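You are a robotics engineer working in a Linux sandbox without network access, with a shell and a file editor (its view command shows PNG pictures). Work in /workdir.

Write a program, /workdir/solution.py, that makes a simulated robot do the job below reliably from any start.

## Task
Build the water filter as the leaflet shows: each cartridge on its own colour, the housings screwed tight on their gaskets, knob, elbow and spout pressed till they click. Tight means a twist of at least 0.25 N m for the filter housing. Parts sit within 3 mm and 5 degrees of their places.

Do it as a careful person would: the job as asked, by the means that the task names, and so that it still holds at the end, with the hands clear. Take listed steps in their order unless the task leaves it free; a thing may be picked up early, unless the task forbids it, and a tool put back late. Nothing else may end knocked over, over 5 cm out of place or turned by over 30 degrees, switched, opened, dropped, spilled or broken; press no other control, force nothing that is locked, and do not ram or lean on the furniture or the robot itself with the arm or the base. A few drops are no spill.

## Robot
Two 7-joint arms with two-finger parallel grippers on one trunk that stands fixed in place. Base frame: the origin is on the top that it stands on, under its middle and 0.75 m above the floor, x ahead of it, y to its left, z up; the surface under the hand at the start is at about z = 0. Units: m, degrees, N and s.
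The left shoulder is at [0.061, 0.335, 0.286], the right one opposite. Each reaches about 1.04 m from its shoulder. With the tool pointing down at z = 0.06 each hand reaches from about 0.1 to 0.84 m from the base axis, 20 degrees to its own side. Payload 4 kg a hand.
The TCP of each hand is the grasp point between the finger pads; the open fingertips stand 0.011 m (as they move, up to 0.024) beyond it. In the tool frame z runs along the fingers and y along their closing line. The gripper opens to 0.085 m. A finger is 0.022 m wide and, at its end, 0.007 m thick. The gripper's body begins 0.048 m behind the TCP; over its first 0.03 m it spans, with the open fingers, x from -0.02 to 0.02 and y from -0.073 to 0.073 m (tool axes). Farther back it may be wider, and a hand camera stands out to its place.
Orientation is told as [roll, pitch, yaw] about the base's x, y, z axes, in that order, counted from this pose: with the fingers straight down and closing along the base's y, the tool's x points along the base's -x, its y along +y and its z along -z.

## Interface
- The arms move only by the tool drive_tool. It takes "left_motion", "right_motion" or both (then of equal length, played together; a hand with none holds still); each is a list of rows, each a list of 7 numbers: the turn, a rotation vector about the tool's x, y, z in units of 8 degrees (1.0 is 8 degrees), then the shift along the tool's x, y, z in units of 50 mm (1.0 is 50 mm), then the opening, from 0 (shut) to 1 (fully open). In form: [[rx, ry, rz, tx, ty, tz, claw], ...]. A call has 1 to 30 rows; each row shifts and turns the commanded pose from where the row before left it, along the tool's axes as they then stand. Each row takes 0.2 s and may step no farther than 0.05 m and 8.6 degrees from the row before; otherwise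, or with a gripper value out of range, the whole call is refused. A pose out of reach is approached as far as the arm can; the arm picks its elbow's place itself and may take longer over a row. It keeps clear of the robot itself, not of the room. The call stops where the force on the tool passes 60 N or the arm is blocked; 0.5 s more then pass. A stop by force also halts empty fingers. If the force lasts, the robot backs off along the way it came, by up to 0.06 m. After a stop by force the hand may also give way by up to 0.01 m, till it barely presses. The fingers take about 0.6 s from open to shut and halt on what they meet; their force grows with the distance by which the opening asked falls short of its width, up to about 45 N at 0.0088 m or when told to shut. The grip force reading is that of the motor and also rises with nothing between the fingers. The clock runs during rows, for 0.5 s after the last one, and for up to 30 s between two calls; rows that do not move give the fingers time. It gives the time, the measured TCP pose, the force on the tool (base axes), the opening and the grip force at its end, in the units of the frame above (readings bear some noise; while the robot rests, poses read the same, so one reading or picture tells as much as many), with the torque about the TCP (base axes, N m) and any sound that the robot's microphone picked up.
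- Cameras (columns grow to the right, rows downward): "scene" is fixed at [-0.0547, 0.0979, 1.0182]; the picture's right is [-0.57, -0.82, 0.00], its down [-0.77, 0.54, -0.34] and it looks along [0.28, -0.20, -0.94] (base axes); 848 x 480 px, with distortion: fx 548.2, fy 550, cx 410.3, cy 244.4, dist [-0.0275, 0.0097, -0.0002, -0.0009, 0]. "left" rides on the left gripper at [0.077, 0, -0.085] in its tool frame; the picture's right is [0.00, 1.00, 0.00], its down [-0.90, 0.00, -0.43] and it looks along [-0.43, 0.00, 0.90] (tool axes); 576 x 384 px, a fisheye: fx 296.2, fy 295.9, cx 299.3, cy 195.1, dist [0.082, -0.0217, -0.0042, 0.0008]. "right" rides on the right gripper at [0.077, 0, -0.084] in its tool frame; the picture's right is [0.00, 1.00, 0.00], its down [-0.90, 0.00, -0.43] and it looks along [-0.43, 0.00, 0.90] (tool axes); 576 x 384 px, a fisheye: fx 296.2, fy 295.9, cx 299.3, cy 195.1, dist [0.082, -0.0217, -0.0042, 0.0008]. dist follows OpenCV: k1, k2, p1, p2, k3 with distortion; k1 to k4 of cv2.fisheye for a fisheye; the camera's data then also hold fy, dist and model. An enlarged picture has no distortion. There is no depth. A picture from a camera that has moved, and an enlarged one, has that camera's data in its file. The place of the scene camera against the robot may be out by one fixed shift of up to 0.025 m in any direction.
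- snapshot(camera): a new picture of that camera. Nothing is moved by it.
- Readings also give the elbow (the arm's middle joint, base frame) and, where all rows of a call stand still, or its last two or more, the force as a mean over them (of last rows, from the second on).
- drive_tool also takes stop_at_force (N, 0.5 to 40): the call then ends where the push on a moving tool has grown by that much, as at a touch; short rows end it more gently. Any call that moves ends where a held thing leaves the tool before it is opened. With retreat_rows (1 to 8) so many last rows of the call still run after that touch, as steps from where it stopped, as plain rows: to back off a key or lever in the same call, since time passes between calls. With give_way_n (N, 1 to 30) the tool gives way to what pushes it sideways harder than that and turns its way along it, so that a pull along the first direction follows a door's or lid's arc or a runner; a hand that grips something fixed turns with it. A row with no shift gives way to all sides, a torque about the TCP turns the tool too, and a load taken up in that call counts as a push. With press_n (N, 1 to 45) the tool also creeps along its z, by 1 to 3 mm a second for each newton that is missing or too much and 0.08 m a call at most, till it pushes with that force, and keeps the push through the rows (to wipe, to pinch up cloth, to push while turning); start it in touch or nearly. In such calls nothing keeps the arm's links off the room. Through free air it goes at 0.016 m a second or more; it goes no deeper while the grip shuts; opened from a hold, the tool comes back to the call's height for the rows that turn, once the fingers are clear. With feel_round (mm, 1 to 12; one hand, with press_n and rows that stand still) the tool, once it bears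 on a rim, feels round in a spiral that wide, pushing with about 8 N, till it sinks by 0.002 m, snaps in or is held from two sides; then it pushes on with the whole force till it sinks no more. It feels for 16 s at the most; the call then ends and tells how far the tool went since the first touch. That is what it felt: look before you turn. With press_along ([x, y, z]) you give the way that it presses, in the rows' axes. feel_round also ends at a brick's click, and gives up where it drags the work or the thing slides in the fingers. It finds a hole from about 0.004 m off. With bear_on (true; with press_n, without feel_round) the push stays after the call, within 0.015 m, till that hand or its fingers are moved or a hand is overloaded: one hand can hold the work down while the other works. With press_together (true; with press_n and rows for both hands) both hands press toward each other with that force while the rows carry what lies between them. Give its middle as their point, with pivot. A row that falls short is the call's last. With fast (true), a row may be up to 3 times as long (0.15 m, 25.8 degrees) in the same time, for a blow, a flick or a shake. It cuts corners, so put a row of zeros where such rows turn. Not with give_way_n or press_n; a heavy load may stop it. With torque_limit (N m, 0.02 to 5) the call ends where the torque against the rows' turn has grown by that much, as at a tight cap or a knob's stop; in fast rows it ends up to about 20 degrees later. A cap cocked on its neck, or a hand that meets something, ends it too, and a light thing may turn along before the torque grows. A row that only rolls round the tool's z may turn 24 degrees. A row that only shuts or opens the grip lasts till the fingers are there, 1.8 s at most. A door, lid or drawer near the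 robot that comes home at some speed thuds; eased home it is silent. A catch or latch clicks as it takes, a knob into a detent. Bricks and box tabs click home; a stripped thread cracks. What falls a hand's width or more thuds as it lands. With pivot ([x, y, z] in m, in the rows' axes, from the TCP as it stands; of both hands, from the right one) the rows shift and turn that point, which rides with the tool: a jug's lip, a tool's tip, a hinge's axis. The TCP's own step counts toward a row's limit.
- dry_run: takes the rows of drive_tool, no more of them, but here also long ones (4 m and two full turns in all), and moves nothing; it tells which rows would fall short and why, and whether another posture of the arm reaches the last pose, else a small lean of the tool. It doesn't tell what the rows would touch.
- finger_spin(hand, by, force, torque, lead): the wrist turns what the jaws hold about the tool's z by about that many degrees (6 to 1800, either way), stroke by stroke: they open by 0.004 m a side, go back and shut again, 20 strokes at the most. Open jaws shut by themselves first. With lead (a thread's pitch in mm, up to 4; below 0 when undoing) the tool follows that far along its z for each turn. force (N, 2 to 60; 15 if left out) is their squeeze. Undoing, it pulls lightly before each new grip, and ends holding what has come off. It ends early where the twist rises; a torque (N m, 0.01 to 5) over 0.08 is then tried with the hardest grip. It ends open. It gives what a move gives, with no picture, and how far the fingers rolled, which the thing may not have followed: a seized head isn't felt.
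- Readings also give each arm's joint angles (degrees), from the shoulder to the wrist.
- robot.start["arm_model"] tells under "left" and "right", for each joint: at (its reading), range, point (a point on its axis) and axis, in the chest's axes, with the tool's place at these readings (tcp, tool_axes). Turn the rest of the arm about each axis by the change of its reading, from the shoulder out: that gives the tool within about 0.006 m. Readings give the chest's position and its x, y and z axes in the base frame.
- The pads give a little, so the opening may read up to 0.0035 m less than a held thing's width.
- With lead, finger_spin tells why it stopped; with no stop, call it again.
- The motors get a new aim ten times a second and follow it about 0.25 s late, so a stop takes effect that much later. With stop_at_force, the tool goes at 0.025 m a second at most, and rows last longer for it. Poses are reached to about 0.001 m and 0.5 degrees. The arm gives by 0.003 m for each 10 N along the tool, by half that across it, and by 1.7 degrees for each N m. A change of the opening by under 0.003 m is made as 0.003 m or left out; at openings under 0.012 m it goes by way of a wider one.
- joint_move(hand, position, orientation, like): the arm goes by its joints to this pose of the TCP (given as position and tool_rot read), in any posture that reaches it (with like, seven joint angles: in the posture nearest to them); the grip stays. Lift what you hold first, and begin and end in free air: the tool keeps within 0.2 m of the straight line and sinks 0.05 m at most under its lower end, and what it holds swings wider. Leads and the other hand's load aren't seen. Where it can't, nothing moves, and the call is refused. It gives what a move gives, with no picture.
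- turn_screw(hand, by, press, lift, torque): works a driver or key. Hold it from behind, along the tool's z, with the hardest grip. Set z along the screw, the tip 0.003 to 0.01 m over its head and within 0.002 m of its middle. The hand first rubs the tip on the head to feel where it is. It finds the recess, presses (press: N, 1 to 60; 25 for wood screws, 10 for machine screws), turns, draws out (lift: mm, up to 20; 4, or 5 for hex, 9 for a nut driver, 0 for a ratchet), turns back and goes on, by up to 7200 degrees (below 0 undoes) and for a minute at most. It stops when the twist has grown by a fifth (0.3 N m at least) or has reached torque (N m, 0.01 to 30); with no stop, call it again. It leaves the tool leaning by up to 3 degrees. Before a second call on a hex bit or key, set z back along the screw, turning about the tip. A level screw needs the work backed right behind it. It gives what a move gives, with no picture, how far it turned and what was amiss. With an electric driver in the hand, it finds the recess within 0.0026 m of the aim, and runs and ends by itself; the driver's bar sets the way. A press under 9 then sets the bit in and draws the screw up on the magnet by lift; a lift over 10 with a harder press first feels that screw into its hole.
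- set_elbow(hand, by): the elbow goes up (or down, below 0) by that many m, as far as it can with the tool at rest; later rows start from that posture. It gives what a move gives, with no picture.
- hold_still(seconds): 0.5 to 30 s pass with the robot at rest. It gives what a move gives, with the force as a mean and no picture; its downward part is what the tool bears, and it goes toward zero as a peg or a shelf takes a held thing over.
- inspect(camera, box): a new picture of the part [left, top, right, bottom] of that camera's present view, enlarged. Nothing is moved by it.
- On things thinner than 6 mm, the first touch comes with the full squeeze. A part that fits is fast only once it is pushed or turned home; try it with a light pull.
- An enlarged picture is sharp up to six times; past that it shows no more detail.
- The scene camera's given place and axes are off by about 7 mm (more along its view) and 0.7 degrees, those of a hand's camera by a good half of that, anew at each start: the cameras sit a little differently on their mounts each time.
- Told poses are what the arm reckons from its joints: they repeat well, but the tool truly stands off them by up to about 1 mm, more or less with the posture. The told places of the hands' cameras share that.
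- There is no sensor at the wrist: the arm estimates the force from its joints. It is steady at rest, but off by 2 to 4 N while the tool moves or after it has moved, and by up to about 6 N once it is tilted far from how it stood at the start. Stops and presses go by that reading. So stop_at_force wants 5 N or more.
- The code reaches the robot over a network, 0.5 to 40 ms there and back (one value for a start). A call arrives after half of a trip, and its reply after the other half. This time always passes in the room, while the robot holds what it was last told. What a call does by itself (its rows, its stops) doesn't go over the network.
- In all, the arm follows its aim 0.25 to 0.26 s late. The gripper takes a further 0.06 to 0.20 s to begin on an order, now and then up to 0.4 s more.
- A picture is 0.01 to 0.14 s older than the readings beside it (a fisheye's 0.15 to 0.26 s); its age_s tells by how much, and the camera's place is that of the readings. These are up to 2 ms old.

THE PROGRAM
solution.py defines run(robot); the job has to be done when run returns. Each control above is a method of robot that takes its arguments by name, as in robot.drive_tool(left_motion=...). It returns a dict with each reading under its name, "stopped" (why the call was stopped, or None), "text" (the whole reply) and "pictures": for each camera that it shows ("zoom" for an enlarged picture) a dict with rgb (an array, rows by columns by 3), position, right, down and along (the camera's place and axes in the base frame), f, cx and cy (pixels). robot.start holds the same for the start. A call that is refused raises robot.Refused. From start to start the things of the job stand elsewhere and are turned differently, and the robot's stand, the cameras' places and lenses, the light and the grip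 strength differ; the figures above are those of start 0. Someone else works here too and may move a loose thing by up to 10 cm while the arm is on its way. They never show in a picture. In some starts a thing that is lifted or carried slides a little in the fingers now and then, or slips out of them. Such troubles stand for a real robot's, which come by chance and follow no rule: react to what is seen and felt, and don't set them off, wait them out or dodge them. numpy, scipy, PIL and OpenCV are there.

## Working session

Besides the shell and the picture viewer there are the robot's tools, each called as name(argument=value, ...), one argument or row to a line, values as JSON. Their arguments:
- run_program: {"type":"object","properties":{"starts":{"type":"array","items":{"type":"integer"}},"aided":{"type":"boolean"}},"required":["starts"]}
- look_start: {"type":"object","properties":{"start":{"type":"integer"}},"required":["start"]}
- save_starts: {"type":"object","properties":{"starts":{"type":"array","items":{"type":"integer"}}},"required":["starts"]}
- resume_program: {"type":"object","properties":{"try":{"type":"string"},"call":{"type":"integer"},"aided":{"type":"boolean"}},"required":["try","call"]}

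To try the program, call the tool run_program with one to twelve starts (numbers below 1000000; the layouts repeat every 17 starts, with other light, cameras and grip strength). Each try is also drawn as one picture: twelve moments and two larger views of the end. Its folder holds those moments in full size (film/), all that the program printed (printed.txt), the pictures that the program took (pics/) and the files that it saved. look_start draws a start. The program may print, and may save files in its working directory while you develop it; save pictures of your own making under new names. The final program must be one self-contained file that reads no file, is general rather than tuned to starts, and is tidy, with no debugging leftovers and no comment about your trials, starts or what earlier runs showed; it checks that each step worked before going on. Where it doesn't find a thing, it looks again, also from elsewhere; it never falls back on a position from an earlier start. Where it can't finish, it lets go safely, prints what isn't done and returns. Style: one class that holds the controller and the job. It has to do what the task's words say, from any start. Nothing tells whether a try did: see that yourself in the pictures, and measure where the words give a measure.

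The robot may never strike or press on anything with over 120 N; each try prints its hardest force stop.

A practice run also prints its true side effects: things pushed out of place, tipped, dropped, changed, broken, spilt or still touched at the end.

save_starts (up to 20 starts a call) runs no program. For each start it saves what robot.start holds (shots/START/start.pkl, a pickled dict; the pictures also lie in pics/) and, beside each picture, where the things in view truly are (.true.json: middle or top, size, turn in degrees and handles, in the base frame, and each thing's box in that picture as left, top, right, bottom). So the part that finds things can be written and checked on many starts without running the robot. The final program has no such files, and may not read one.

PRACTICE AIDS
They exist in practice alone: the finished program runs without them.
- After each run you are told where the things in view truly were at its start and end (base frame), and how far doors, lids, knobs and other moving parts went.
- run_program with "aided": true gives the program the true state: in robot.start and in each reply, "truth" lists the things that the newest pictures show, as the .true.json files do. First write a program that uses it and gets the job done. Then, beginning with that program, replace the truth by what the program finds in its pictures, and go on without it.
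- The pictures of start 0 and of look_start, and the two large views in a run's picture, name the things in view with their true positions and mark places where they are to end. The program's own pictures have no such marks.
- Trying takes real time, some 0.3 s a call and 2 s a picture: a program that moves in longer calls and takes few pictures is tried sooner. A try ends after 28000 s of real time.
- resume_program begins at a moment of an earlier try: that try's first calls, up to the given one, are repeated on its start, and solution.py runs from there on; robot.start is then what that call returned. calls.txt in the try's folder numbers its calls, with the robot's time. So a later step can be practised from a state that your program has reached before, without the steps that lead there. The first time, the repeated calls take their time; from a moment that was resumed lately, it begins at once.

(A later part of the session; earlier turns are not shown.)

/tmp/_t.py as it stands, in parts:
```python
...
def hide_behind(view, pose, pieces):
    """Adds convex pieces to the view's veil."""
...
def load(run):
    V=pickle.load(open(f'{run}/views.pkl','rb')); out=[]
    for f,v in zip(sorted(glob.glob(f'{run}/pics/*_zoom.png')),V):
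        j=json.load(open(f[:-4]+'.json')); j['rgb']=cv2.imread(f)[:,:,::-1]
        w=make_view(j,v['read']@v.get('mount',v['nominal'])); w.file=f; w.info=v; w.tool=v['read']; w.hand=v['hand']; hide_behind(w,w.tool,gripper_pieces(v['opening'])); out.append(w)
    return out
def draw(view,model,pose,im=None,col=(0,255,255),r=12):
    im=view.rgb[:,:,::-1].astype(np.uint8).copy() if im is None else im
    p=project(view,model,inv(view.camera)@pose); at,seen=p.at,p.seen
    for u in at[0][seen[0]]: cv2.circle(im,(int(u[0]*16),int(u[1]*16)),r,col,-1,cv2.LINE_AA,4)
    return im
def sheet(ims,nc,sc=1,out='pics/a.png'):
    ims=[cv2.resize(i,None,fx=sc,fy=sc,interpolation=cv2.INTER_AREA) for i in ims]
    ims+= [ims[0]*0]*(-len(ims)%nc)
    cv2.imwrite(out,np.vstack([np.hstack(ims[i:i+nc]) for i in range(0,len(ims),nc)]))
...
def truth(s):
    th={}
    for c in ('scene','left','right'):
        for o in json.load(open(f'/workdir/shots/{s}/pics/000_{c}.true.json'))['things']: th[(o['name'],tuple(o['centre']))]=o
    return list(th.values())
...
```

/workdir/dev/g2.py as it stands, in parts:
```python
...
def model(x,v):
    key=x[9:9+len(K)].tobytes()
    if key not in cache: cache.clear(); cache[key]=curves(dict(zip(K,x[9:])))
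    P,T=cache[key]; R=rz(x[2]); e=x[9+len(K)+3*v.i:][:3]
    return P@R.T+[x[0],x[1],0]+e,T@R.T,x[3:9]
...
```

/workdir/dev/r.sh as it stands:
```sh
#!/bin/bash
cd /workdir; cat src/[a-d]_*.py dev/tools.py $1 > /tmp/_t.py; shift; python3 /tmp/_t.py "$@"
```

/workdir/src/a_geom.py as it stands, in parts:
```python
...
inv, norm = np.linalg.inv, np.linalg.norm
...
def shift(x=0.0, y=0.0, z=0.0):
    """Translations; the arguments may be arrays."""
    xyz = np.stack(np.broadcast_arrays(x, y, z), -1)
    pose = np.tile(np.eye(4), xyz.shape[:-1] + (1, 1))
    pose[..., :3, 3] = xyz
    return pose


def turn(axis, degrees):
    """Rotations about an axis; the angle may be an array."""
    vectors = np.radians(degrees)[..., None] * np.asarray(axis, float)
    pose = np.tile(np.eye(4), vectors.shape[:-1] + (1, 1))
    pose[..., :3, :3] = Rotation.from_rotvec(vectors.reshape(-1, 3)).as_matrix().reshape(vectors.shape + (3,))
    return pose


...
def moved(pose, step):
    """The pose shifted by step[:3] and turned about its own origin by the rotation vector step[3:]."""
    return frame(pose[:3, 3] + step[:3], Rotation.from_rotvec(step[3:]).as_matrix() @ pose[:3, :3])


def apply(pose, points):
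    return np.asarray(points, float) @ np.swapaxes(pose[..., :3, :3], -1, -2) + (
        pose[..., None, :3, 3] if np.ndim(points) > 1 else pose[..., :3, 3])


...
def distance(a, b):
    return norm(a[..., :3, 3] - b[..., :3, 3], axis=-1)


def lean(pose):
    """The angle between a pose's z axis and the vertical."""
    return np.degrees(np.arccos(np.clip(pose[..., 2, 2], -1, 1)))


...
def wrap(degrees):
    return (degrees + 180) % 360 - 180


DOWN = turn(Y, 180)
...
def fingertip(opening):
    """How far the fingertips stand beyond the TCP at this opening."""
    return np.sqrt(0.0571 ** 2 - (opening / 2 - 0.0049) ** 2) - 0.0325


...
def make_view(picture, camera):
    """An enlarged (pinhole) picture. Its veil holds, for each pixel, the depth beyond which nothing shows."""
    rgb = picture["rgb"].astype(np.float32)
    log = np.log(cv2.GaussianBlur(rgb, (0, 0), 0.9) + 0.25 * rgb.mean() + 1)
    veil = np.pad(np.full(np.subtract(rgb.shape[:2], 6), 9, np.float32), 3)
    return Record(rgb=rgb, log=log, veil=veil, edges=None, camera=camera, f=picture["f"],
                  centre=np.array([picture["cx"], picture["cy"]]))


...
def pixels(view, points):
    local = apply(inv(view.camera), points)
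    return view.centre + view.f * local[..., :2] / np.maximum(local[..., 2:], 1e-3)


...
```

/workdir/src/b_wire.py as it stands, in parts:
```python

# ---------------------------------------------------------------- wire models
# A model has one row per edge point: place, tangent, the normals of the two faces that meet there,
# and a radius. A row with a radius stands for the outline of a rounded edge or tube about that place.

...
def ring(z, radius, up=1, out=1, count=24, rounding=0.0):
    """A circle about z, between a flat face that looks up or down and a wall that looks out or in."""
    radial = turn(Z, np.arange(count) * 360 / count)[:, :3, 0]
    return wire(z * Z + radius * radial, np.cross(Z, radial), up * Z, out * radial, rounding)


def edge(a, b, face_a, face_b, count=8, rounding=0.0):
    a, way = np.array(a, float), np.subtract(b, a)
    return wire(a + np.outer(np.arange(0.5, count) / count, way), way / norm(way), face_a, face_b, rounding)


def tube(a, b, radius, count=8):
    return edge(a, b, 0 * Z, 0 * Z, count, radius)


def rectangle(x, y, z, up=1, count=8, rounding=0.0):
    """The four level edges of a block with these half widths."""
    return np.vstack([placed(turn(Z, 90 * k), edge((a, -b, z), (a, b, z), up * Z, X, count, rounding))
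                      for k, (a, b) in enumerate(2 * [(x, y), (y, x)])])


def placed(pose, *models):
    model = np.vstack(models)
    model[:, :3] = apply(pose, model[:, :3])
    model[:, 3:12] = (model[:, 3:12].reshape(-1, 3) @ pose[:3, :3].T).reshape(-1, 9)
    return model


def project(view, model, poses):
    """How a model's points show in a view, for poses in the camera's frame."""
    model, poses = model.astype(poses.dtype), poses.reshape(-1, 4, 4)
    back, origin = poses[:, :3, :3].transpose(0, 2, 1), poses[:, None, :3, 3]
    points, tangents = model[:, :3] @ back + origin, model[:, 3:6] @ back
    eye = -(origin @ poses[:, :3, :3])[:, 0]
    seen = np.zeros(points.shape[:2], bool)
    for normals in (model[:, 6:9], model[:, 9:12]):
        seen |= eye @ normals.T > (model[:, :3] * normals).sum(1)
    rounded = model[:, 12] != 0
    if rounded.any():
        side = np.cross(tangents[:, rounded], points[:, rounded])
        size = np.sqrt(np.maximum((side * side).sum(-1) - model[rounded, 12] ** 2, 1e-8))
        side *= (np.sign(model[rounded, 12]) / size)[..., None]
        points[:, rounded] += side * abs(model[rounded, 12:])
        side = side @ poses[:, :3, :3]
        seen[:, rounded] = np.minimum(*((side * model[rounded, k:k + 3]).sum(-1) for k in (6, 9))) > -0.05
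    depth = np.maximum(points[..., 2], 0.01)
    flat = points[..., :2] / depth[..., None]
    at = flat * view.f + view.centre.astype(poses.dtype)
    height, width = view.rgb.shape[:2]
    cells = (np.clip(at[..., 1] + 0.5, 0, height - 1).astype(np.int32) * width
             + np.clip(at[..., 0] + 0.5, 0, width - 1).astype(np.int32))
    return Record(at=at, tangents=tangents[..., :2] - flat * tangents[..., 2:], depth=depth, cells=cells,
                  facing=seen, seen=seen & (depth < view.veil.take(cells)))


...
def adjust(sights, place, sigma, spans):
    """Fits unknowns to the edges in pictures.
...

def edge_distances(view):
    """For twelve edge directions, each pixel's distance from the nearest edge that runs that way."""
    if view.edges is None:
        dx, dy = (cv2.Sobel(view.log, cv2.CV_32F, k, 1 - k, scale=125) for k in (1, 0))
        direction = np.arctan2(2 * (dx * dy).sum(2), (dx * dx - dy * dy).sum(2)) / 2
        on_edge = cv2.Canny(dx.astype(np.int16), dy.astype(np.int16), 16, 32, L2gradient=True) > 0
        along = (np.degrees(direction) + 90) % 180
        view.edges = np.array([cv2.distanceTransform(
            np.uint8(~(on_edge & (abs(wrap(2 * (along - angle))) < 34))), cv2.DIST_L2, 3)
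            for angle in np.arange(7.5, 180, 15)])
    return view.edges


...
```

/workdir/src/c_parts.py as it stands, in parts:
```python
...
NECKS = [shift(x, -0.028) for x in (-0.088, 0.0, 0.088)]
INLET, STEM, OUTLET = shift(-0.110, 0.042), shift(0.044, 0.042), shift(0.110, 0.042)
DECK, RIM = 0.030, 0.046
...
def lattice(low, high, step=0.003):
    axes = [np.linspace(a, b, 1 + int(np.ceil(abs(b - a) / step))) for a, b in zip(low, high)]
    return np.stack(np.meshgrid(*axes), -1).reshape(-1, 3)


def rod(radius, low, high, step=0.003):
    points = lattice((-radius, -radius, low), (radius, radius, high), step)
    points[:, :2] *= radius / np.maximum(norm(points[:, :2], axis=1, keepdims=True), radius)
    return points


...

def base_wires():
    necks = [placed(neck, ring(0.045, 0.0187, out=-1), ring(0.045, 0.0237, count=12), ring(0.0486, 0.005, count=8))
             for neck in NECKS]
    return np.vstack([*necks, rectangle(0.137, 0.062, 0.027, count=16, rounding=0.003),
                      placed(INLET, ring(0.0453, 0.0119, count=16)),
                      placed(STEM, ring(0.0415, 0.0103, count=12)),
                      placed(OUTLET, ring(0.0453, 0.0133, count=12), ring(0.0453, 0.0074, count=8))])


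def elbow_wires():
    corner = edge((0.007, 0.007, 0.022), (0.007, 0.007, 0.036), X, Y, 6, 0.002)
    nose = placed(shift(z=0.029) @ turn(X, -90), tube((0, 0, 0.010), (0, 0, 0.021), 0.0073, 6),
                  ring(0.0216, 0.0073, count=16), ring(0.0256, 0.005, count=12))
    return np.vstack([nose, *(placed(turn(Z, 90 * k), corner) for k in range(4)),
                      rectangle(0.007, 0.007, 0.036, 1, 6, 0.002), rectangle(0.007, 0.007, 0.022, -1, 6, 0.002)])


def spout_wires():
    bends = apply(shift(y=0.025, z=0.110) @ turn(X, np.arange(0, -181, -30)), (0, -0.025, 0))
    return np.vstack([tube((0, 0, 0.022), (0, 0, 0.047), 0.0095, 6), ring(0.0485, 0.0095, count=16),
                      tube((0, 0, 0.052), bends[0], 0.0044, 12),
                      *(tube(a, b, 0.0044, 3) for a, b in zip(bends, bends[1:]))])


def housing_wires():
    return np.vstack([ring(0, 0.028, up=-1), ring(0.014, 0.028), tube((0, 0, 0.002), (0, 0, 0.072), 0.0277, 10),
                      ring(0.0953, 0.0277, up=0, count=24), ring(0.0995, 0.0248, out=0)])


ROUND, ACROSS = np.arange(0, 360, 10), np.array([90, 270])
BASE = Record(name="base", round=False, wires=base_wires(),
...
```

```bash
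cd /workdir && python3 - <<'E'
s=open('src/b_wire.py').read()
s=s[:s.index('def edge_distances(')]+'''def edge_map(view, reach):
    """For twelve directions, how much more than its surroundings each pixel lies near an edge that runs so."""
    if "gaps" not in view.maps:
        dx, dy = (cv2.Sobel(view.log, cv2.CV_32F, k, 1 - k, scale=125) for k in (1, 0))
        along = np.degrees(np.arctan2(2 * (dx * dy).sum(2), (dx * dx - dy * dy).sum(2))) / 2 + 90
        on_edge = cv2.Canny(dx.astype(np.int16), dy.astype(np.int16), 14, 28, L2gradient=True) > 0
        view.maps["gaps"] = [cv2.distanceTransform(np.uint8(~(on_edge & (abs(wrap(2 * (along - angle))) < 34))),
                                                   cv2.DIST_L2, 3) for angle in np.arange(7.5, 180, 15)]
    if reach not in view.maps:
        near = [np.maximum(1 - (gap / reach) ** 2, 0) for gap in view.maps["gaps"]]
        view.maps[reach] = np.array([layer - cv2.blur(layer, (6 * reach + 25,) * 2) for layer in near])
    return view.maps[reach]


def colour_map(view, colours, reach):
    """How well each pixel, or one within reach of it, shows one of the colours."""
    if (colours, reach) not in view.maps:
        rgb = cv2.blur(view.rgb, (3, 3))
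        log, light = np.log(rgb + 8), rgb.mean(2) + 1
        tint = np.dstack([log[..., 0] - log[..., 1], log[..., 2] - log[..., 1], np.log(light / np.median(light))])
        off = np.min([abs((tint - COLOURS[name][0]) / COLOURS[name][1]).max(2) for name in colours.split()], 0)
        view.maps[colours, reach] = cv2.dilate(np.clip(3 - 2 * off, 0, 1), np.ones((reach, reach)))
    return view.maps[colours, reach]


def match(views, model, poses, slack, colours=None):
    """For many poses, the share of the model that lies within slack of edges that run its way, or of colours."""
    poses = poses.reshape(-1, 4, 4)
    hits, count, whole = np.zeros((3, len(poses)))
    for view in views:
        middles = apply(poses, model[:, :3].mean(0))
        inside = np.flatnonzero((abs(pixels(view, middles) - len(view.veil) / 2) < 0.6 * len(view.veil)).all(1))
        if not len(inside):
            continue
        reach = int(np.clip(slack * view.f / np.median(norm(middles[inside] - view.camera[:3, 3], axis=1)), 2, 30))
        for batch in np.array_split(inside, 1 + len(inside) * len(model) // 50000):
            shown = project(view, model, (inv(view.camera) @ poses[batch]).astype(np.float32))
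            if colours:
                gain = colour_map(view, colours, reach).take(shown.cells)
            else:
                way = np.arctan2(shown.tangents[..., 1], shown.tangents[..., 0]) * (12 / np.pi) + 24
                gain = edge_map(view, reach).take(way.astype(np.int32) % 12 * view.veil.size + shown.cells)
            hits[batch] += (shown.seen * gain).sum(1)
            count[batch] += shown.seen.sum(1)
            whole[batch] = np.maximum(whole[batch], shown.facing.sum(1))
    return hits / np.maximum(count, 0.7 * whole + 0.1)


def paint_match(views, kind, poses, slack):
    """For many poses, how well the worst of a part's coloured patches shows its colour."""
    return np.min([match(views, patch, poses, slack, colours) for colours, patch in kind.paints], 0)


def refine(views, model, pose, sigma, span):
    """The pose, fitted to the edges. It may stray by sigma: three lengths and three angles, in base axes."""
    middle = shift(*model[:, :3].mean(0))

    def pose_at(step):
        return moved(pose @ middle, step) @ inv(middle)

    return pose_at(adjust([(view, model) for view in views],
                          lambda step: [inv(view.camera) @ pose_at(step) for view in views],
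                          [*sigma[:3], *np.radians(sigma[3:])], np.geomspace(span, 0.0005, 7)))


def search(views, kind, poses, step):
    """The distinct likely poses of a part, starting from a grid of poses, as (score, pose) with the best first."""
    if kind.paints:
        poses = poses[paint_match(views, kind, poses, step) > 0.5]
    for every, keep in ((7, 20000), (1, 1500)):
        poses = poses[np.argsort(-match(views, kind.wires[::every], poses, step))[:keep]]
    found = []
    while len(poses) and len(found) < 14:
        pose = refine(views, kind.wires, poses[0], (0.01, 0.01, 0.003, 0.5, 0.5, 10), 1.2 * step)
        painted = paint_match(views, kind, pose, 0.001)[0] if kind.paints else 1
        found.append((match(views, kind.wires, pose, 0.002)[0] * min(1, 0.3 + painted), pose))
        alike = poses[:, :3, 2 if kind.round else 1] @ poses[0, :3, 2 if kind.round else 1] > 0.8
        poses = poses[~(alike & (distance(poses, poses[0]) < 0.02))]
    return sorted(found, key=lambda entry: -entry[0])
'''
s=s.replace('''# ---------------------------------------------------------------- wire models
''','''# Middle and half range of each colour: log red to green, log blue to green, log brightness to the picture's.
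COLOURS = {"blue": ((-0.42, 0.35, -0.4), (0.25, 0.22, 0.9)), "green": ((-0.6, -0.75, -0.5), (0.3, 0.3, 1.0)),
           "orange": ((0.68, -1.0, -0.2), (0.18, 0.3, 0.9)), "red": ((0.9, -0.17, -0.45), (0.35, 0.22, 0.8)),
           "black": ((0.1, -0.12, -1.3), (0.18, 0.2, 0.8)), "white": ((0.1, -0.17, 0.6), (0.15, 0.2, 0.5)),
           "glass": ((0.0, -0.08, 0.0), (0.17, 0.2, 0.4))}


# ---------------------------------------------------------------- wire models
''').lstrip('\n')
open('src/b_wire.py','w').write('\n\n'+s)
s=open('src/a_geom.py').read()
s=s.replace('veil=veil, edges=None,','veil=veil, maps={},')
open('src/a_geom.py','w').write(s)

s=open('src/c_parts.py').read()
a=s.index('def base_wires'); b=s.index('def elbow_wires')
s=s[:a]+'''def finger_wires():
    """The edges of the fully open finger pads that a hand's own camera sees."""
    lines = [((0.011, 0.049, -0.025), (0.011, 0.049, 0.006)), ((0.011, 0.0439, -0.025), (0.011, 0.0439, 0.006)),
             ((-0.011, 0.0425, -0.02), (-0.011, 0.0425, 0.006)), ((-0.006, 0.0425, 0.0111), (0.006, 0.0425, 0.0111)),
             ((0.011, 0.0444, -0.0264), (0.011, 0.0485, -0.0264)), ((0.0098, 0.044, 0.00926), (0.0098, 0.048, 0.00926))]
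    pad = np.vstack([edge(a, b, X, X, 12) for a, b in lines])
    return np.vstack([pad, placed(np.diag([1, -1, 1, 1]), pad)])


def base_wires():
    necks = [placed(neck, ring(0.045, 0.0186, out=-1), ring(0.0462, 0.0233, count=12), ring(0.0488, 0.0051, count=8))
             for neck in NECKS]
    return np.vstack([*necks, rectangle(0.136, 0.061, 0.026, count=20, rounding=0.004),
                      placed(INLET, ring(0.046, 0.0118, count=16)), placed(STEM, ring(0.043, 0.0103, count=8)),
                      placed(OUTLET, ring(0.0485, 0.013, count=8), ring(0.0467, 0.0073, count=8))])


'''+s[b:]
s=s[:s.index('ROUND, ACROSS')]+'''def lying(height, *turns):
    return [shift(z=height) @ turn(axis, angle) for axis, angle in turns]


ROUND, ACROSS = np.arange(0, 360, 10), np.array([90, 270])
UPRIGHT = shift()
CARTRIDGE_COLOURS = "orange black green"
FINGERS = finger_wires()
BASE = Record(
    name="base", round=False, wires=base_wires(), rests=[UPRIGHT],
    paints=[(CARTRIDGE_COLOURS, np.vstack([placed(neck, ring(0.04, 0.004, count=1)) for neck in NECKS])),
            ("blue", placed(INLET, ring(RIM, 0.0095, count=3))), ("white", rectangle(0.05, 0.03, DECK, count=1))],
    pieces=[lattice((-0.14, -0.065, 0.027), (0.14, 0.065, DECK)), apply(STEM, rod(0.0105, DECK, 0.056)),
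            *(apply(neck, rod(0.024, DECK, 0.05)) for neck in NECKS),
            *(apply(port, rod(0.0135, DECK, 0.05)) for port in (INLET, OUTLET))])
ELBOW = Record(
    name="elbow", round=False, width=0.018, wires=elbow_wires(),
    rests=[UPRIGHT, *lying(0.009, (Y, 90), (Y, -90), (X, 90)), *lying(0.038, (Y, 180))],
    paints=[("blue", tube((0, -0.005, 0.029), (0, 0.019, 0.029), 0.003, 2))],
    pieces=[rod(0.007, 0, 0.02), lattice((-0.009, -0.009, 0.02), (0.009, 0.026, 0.038))],
    grasps=grasps(0.018, [0.021], np.arange(-54, 55, 6), ACROSS))
KNOB = Record(
    name="knob", round=True, width=0.026, rests=[UPRIGHT, *lying(0.013, (Y, 90))],
    wires=np.vstack([ring(0.0205, 0.0119, rounding=0.001), ring(0, 0.013, up=-1),
                     tube((0, 0, 0.002), (0, 0, 0.018), 0.013, 5)]),
    paints=[("black", ring(0.011, 0.007, count=4))], pieces=[rod(0.013, 0, 0.022)],
    grasps=grasps(0.026, [0.008], np.arange(-54, 55, 6), ROUND))
GASKET = Record(
    name="gasket", round=True, width=0.0065, rests=[shift(z=0.008), UPRIGHT],
    wires=np.vstack([ring(0.0015 + up * 0.0013, 0.0264 + out * 0.0019, up, out, 36, 0.0002)
                     for up in (1, -1) for out in (1, -1)]),
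    paints=[("red", ring(0.002, 0.0264, count=8))], pieces=[rod(0.0285, 0, 0.003)],
    grasps=(turn(Z, ROUND) @ shift(y=0.0252, z=0.0006 + fingertip(0.0065)) @ DOWN)[None])
CARTRIDGE = Record(
    name="cartridge", round=True, width=0.035, rests=[UPRIGHT, *lying(0.0175, (Y, 90))],
    wires=np.vstack([ring(0.085, 0.0175), ring(0.085, 0.0055, out=0, count=12), ring(0, 0.0175, up=-1),
                     tube((0, 0, 0.002), (0, 0, 0.083), 0.0175)]),
    paints=[(CARTRIDGE_COLOURS, tube((0, 0, 0), (0, 0, 0.085), 0.012, 3))], pieces=[rod(0.0175, 0, 0.085)],
    grasps=grasps(0.035, [0.058], np.arange(-72, 73, 8), ROUND))
HOUSING = Record(
    name="housing", round=True, width=0.0553, wires=housing_wires(), rests=[UPRIGHT, *lying(0.028, (Y, 90))],
    paints=[("white", np.vstack([ring(0.007, 0.028, 0, count=10), ring(0.1, 0.015, out=0, count=5)])),
            ("glass white", tube((0, 0, 0.02), (0, 0, 0.07), 0.015, 2))],
    pieces=[rod(0.028, 0, 0.1)], grasps=grasps(0.0553, [0.072, 0.055], np.arange(-88, 89, 8), ROUND))
SPOUT = Record(
    name="spout", round=False, width=0.009, wires=spout_wires(), paints=[],
    rests=[turn(X, -3), *lying(0.0095, (Y, 92.5), (Y, -92.5))],
    pieces=[rod(0.0095, 0, 0.049), rod(0.0045, 0.049, 0.11), lattice((-0.0045, -0.0045, 0.11), (0.0045, 0.0545, 0.14))],
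    grasps=grasps(0.009, [0.075], np.arange(-30, 31, 6), ACROSS, offset=0.004))
'''
open('src/c_parts.py','w').write(s)
E
cat > dev/det.py <<'E'
import time
M=pickle.load(open('dev/mounts.pkl','rb'))
def grid(kind,rests,lo,hi,step):
    xy=shift(*lattice((*lo,.003),(*hi,.003),step).T)
    mid=kind.wires[:,:3].mean(0); out=[]
    for r in rests:
        size=norm(apply(r,kind.wires[:,:3]-mid)[:,:2]-r[:2,3],axis=1).max()
        n=1 if kind.round and lean(r)%180<1 else int(4.5*size/step)+8
        out.append((xy[:,None]@(turn(Z,np.arange(n)*360/n)@shift(*-apply(r,mid)[:2])@r)).reshape(-1,4,4))
    return np.concatenate(out)
ims=[]
for run,s in [(f'runs/011_start{s}',s) for s in (0,8,11,15)]+[(f'runs/012_start{s}',s) for s in (18,21,26,29)]:
    V=load(run); T=truth(s%17)
    for v in V:
        if (s,v.hand) in M: v.camera=v.camera@moved(np.eye(4),M[s,v.hand])
    R,Lf,B=([0,3],[4],[9]) if s<17 else ([0,1,4],[5],[14])
    im=None; line=''
    for kind,vi,lo,hi,step,n,nr in ((BASE,B,(.15,-.35),(.5,.05),.008,1,1),(GASKET,Lf,(.05,-.05),(.45,.45),.004,3,2),(CARTRIDGE,Lf,(.05,-.05),(.45,.45),.004,3,1),(KNOB,R,(-.05,-.75),(.45,-.2),.004,1,1),(ELBOW,R,(-.05,-.75),(.45,-.2),.004,1,1),(HOUSING,R,(-.05,-.75),(.45,-.2),.005,3,2),(SPOUT,R,(-.05,-.75),(.45,-.2),.005,1,1)):
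        t=time.time(); W=[V[i] for i in vi]
        P=grid(kind,kind.rests[:nr],lo,hi,step); r=search(W,kind,P,step)
        cs=np.array([o['centre'] for o in T if o['name'].endswith(kind.name)])
        mid=np.vstack(kind.pieces); mid=(mid.min(0)+mid.max(0))/2
        d=lambda p: norm((cs-apply(p,mid))[:,:2],axis=1).min() if len(cs) else 0
        line+=f' {kind.name[:3]} {time.time()-t:.0f}s '+','.join('%d%s'%(100*a,'' if d(p)<.012 else 'x') for a,p in r[:n+2])
        if kind in (HOUSING,SPOUT,ELBOW):
            v=V[R[1]]
            for a,p in r[:n]: im=draw(v,kind.wires,p,im,r=20)
    print(s,line); ims.append(im)
sheet(ims,4,.75)
E
dev/r.sh dev/det.py
```

```text
0  bas 1s 73,5x,2x gas 0s 71,69,68 car 0s 79,74,67,19x,14x kno 1s 80,25x,16x elb 2s 51,29,27x hou 4s 41,37x,31x,30x,28x spo 3s 42x,32,28x
8  bas 1s 71,3x,2x gas 0s 75,71,70 car 0s 78,71,70,19x,16x kno 0s 68,31x,25x elb 1s 44,22,19 hou 4s 37,34,29,25x,19 spo 3s 37x,31x,30x
11  bas 1s 74,9x,4x gas 0s 74,71,70 car 0s 79,78,77,15x,12x kno 1s 73,27x,24x elb 2s 50,26,14x hou 5s 46,38,30,26x,23x spo 3s 36,36x,30x
15  bas 1s 74,4x,0x gas 0s 74,72,71 car 0s 80,78,77,15x,14x kno 1s 50,21x,19x elb 2s 37,32,22x hou 5s 40,36,27,22,22x spo 3s 39x,33x,31
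18  bas 1s 71,3x,0x gas 0s 70,70,70 car 0s 83,79,74,16x,14x kno 1s 80,13x,12x elb 2s 55,34,23 hou 6s 41,39,29,28,27 spo 4s 38,29x,24
21  bas 1s 70,1x gas 0s 70,69,68 car 0s 80,75,70,21x,13x kno 1s 75,36x,34x elb 2s 57,37x,28 hou 6s 45,42,30,28,19x spo 4s 39,37,28x
26  bas 1s 74,6x,2x gas 0s 73,66,66 car 0s 76,75,72,26x,22x kno 1s 53,20x,14x elb 2s 60,45x,36x hou 6s 43,40,32x,29x,26x spo 4s 35,26x,25x
29  bas 1s 70,6x,3x gas 0s 72,71,70 car 0s 73,70,63,25x,19x kno 1s 81,20x,11x elb 2s 56,35,25 hou 6s 46,41,40x,35,32x spo 4s 35,28x,26x
```

View /workdir/pics/a.png

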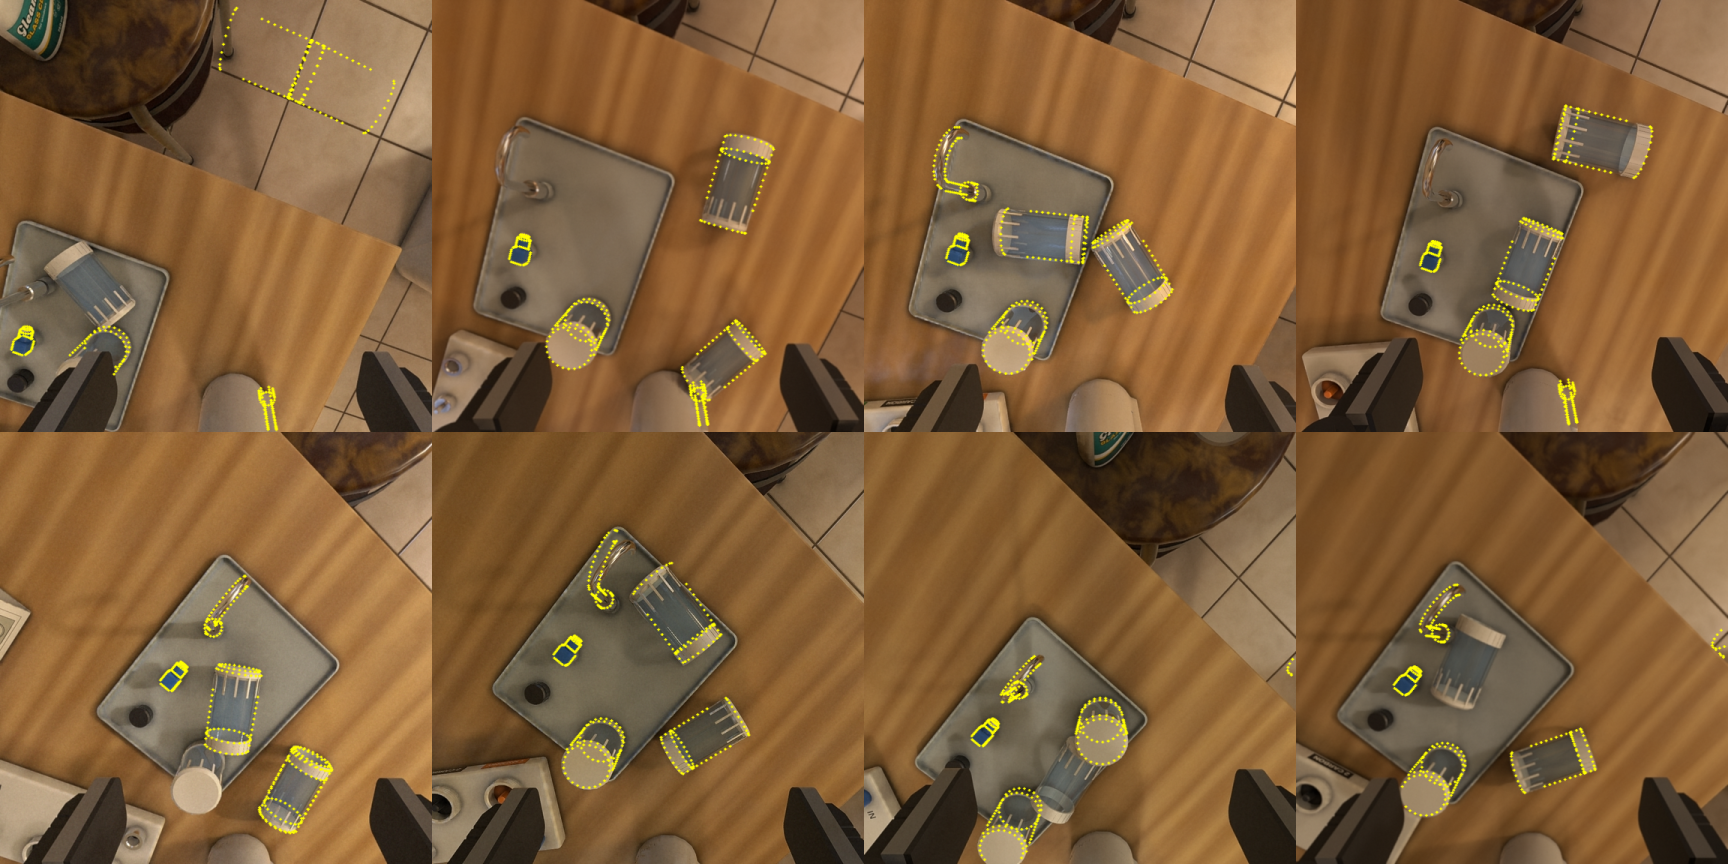

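```bash
cd /workdir && cat > /tmp/s.py <<'E'
M=pickle.load(open('dev/mounts.pkl','rb'))
ims=[]
for s,i,box in ((21,1,(170,100,450,380)),(29,1,(110,150,390,430)),(26,1,(150,280,430,560))):
    v=load(f'runs/012_start{s}')[i]; x0,y0,x1,y1=box
    edge_map(v,2); e=np.min(v.maps['gaps'],0)==0
    a=v.rgb[:,:,::-1].astype(np.uint8); b=a.copy(); b[e]=(0,255,255)
    c=np.dstack([colour_map(v,k,1) for k in('glass','black','white')])*255
    ims.append([cv2.resize(x[y0:y1,x0:x1].astype(np.uint8),None,fx=2,fy=2,interpolation=cv2.INTER_NEAREST) for x in (a,b,c)])
sheet(sum(ims,[]),3,.9)
E
dev/r.sh /tmp/s.py
```

```text
(no output)
```

View /workdir/pics/a.png

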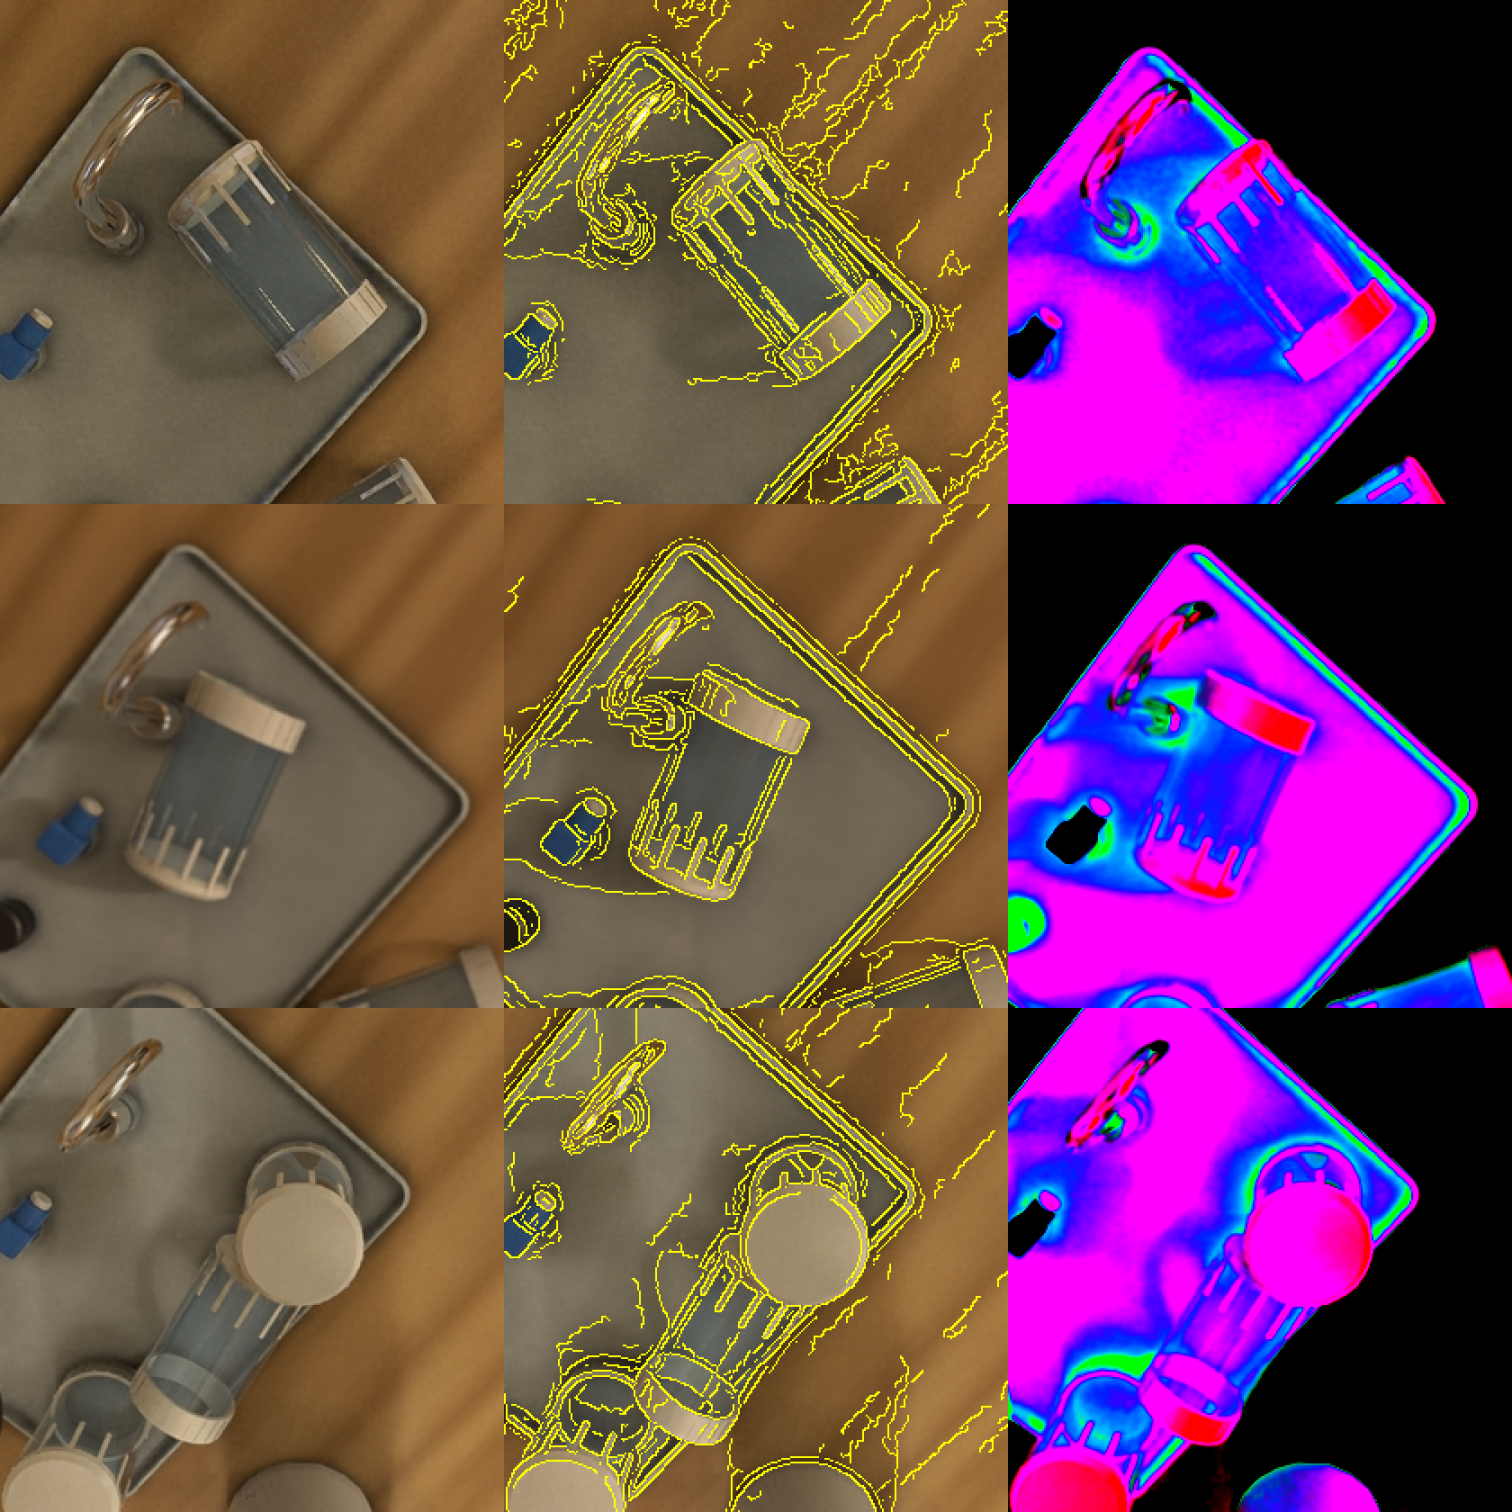

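```bash
cd /workdir && python3 - <<'E'
s=open('src/b_wire.py').read()
a=s.index('# Middle and half range'); b=s.index('# ---------------------------------------------------------------- wire models')
s=s[:a]+s[b:]
s=s.replace("14, 28, L2gradient","22, 40, L2gradient")
a=s.index('def colour_map('); b=s.index('def refine(')
s=s[:a]+'''def match(views, model, poses, slack, gain=None):
    """For many poses, the mean gain of the model's points: by default, for lying within slack of an edge."""
    poses = poses.reshape(-1, 4, 4)
    middles = apply(poses, model[:, :3].mean(0))
    hits, count, whole = np.zeros((3, len(poses)))
    for view in views:
        inside = np.flatnonzero((abs(pixels(view, middles) - len(view.veil) / 2) < 0.6 * len(view.veil)).all(1))
        if not len(inside):
            continue
        reach = int(np.clip(slack * view.f / np.median(norm(middles[inside] - view.camera[:3, 3], axis=1)), 2, 30))
        for batch in np.array_split(inside, 1 + len(inside) * len(model) // 50000):
            shown = project(view, model, (inv(view.camera) @ poses[batch]).astype(np.float32))
            if gain:
                gains = gain(view, shown)
            else:
                way = np.arctan2(shown.tangents[..., 1], shown.tangents[..., 0]) * (12 / np.pi) + 24
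                gains = edge_map(view, reach).take(way.astype(np.int32) % 12 * view.veil.size + shown.cells)
            hits[batch] += (shown.seen * gains).sum(1)
            count[batch] += shown.seen.sum(1)
            whole[batch] = np.maximum(whole[batch], shown.facing.sum(1))
    return hits / np.maximum(count, 0.8 * whole + 0.01)


def contrast(weights, need, *pairs):
    """A test that a mix of log red, green and blue is higher by need on one model than on its partner."""
    model = np.vstack([pair[side] for side in (0, 1) for pair in pairs])

    def gain(view, shown):
        if weights not in view.maps:
            view.maps[weights] = view.log @ np.float32(weights)
        inner, outer = np.split(view.maps[weights].take(shown.cells), 2, axis=1)
        shown.seen, shown.facing = (np.logical_and(*np.split(mask, 2, axis=1)) for mask in (shown.seen, shown.facing))
        return np.clip((inner - outer) / need, -0.5, 1)

    return lambda views, poses: match(views, model, poses, 0, gain)


def likeness(views, kind, pose):
    """How well the pictures show the part at this pose."""
    painted = np.prod([np.clip(1.3 * test(views, pose)[0], 0, 1) for test in kind.contrasts])
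    return match(views, kind.wires, pose, 0.002)[0] * painted


'''+s[b:]
s=s.replace('''    if kind.paints:
        poses = poses[paint_match(views, kind, poses, step) > 0.5]
''','''    for test in kind.contrasts:
        poses = poses[test(views, poses) > 0.3]
''').replace('''        painted = paint_match(views, kind, pose, 0.001)[0] if kind.paints else 1
        found.append((match(views, kind.wires, pose, 0.002)[0] * min(1, 0.3 + painted), pose))
''','''        found.append((likeness(views, kind, pose), pose))
''')
open('src/b_wire.py','w').write(s)

import re
s=open('src/c_parts.py').read()
s=s.replace('CARTRIDGE_COLOURS = "orange black green"\n','LIGHT, DARK, RED, BLUE = (0.3, 0.4, 0.3), (-0.3, -0.4, -0.3), (1, -1, 0), (-1, 0, 1)\n')
a=s.index('    paints=[(CARTRIDGE_COLOURS, np.vstack'); b=s.index('    pieces=[lattice((-0.14')
s=s[:a]+'''    contrasts=[contrast(DARK, 0.4, *((placed(neck, ring(0.04, 0.009, count=2)), placed(neck, ring(DECK, 0.04, count=2)))
                                     for neck in NECKS))],
'''+s[b:]
s=s.replace('''    paints=[("blue", tube((0, -0.005, 0.029), (0, 0.019, 0.029), 0.003, 2))],''','''    contrasts=[contrast(BLUE, 0.3, [tube((0, -0.005, 0.029), (0, 0.019, 0.029), r, 2) for r in (0.003, 0.018)])],''')
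s=s.replace('''paints=[("black", ring(0.011, 0.007, count=4))], ''','''contrasts=[contrast(DARK, 0.3, [ring(0.011, r, 0, 0, 6) for r in (0.007, 0.024)])],
    ''')
s=s.replace('''paints=[("red", ring(0.002, 0.0264, count=8))], ''','''contrasts=[contrast(RED, 0.25, [ring(0.002, r, 0, 0, 8) for r in (0.0264, 0.035)])],
    ''')
s=s.replace('''paints=[(CARTRIDGE_COLOURS, tube((0, 0, 0), (0, 0, 0.085), 0.012, 3))], ''','''contrasts=[], ''')
a=s.index('    paints=[("white", np.vstack'); b=s.index('    pieces=[rod(0.028, 0, 0.1)]')
s=s[:a]+'''    contrasts=[contrast(LIGHT, 0.2, [ring(z, 0.028, 0, count=9) for z in (0.007, 0.03)],
                        [ring(z, 0.028, 0, count=9) for z in (0.007, -0.008)],
                        [ring(0.1, r, out=0, count=8) for r in (0.019, 0.036)])],
'''+s[b:]
s=s.replace("paints=[],","contrasts=[],")
open('src/c_parts.py','w').write(s)
s=open('src/b_wire.py').read()
s=s.replace("seen |= eye @ normals.T > (model[:, :3] * normals).sum(1)","seen |= eye @ normals.T > (model[:, :3] * normals).sum(1)\n    seen |= ~model[:, 6:12].any(1)")
s=s.replace("# and a radius. A row with","# and a radius. A row without faces always shows.\n# A row with")
open('src/b_wire.py','w').write(s)
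s=open('dev/det.py').read()
s=s.replace("    R,Lf,B=","        for y in (-.33,.33): hide_behind(v,shift(.06,y),[rod(.05,0,.03,.02),rod(.05,.03,.12,.02)])\n    R,Lf,B=")
s=s.replace("for run,s in [(f'runs/011_start{s}',s) for s in (0,8,11,15)]+","for run,s in [(f'runs/011_start{s}',s) for s in (0,8,11,15)]+")
s=s.replace("    for v in V:\n","""    for h,idx in (('right',(1,2)),('left',(5,6))):
        if (s,h) not in M:
            FV=[V[i] for i in idx]; T0=FV[0].tool
            for v in FV: v.veil[3:-3,3:-3]=9
            g=T0@shift(*lattice([-.012]*3,[.012]*3,.001).T); g=g[match(FV,FINGERS[::3],g,.0012).argmax()]
            g=refine(FV,FINGERS,g,(.002,.002,.002,.01,.01,.01),.001); N=FV[0].info['nominal']
            M[s,h]=np.r_[(inv(N)@inv(g)@T0@N)[:3,3],0,0,0]
    for v in V:
""")
open('dev/det.py','w').write(s)
E
dev/r.sh dev/det.py
```

```text
0  bas 1s 58x,22x,17x gas 0s 72x,70x,66x,3x,3x car 0s 80x,76x,76x,20x,20x kno 1s 40x,13x,12x elb 3s 29x,22x,19x hou 4s 20x,10x,9x,8x,6x spo 3s 43x,26x,23x
8  bas 2s 36x,12x,12x gas 0s 77x,75x,73x,5x,5x car 0s 78x,76x,65x,34x,18x kno 0s 26x,25x,25x elb 3s 27x,24x,17x hou 4s 27x,25x,23x,19x,14x spo 3s 23x,19x,18x
11  bas 1s 77x,45x,34x gas 0s 72x,71x,70x,4x,4x car 0s 78x,76x,76x,24x,22x kno 0s 40x,28x,22x elb 3s 29x,21x,20x hou 4s 24x,16x,14x,11x,10x spo 2s 29x,22x,21x
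15  bas 1s 24x,13x,13x gas 0s 74x,73x,72x,6x,5x car 0s 82x,82x,81x,21x,20x kno 0s 36x,33x,27x elb 4s 29x,28x,26x hou 4s 33x,26x,25x,17x,16x spo 3s 39x,27x,27x
18  bas 1s 73,30x,20x gas 0s 72,71,71,7x,4x car 0s 84,80,75,21x,20x kno 1s 83,58x,50x elb 5s 57,32x,25x hou 6s 39,30,26,26,18x spo 4s 39,28x,24
21  bas 1s 72,36x,33x gas 0s 72,70,69,7x,4x car 0s 80,75,71,26x,17x kno 1s 78,45x,41x elb 5s 58,28,26x hou 6s 45,45,32,20x,19x spo 3s 46,31x,29x
26  bas 1s 76,50x,37x gas 0s 74,67,67,6x,3x car 0s 76,76,72,29x,23x kno 1s 53,40x,17x elb 5s 61,46x,27x hou 6s 39,27x,22x,21,19 spo 4s 34,26x,24x
29  bas 1s 72,46x,39x gas 0s 74,72,72,7x,3x car 0s 76,76,67,28x,19x kno 1s 81,20x,18x elb 5s 56,27,25 hou 6s 37,34,28,24,24x spo 4s 35,27x,25x
```

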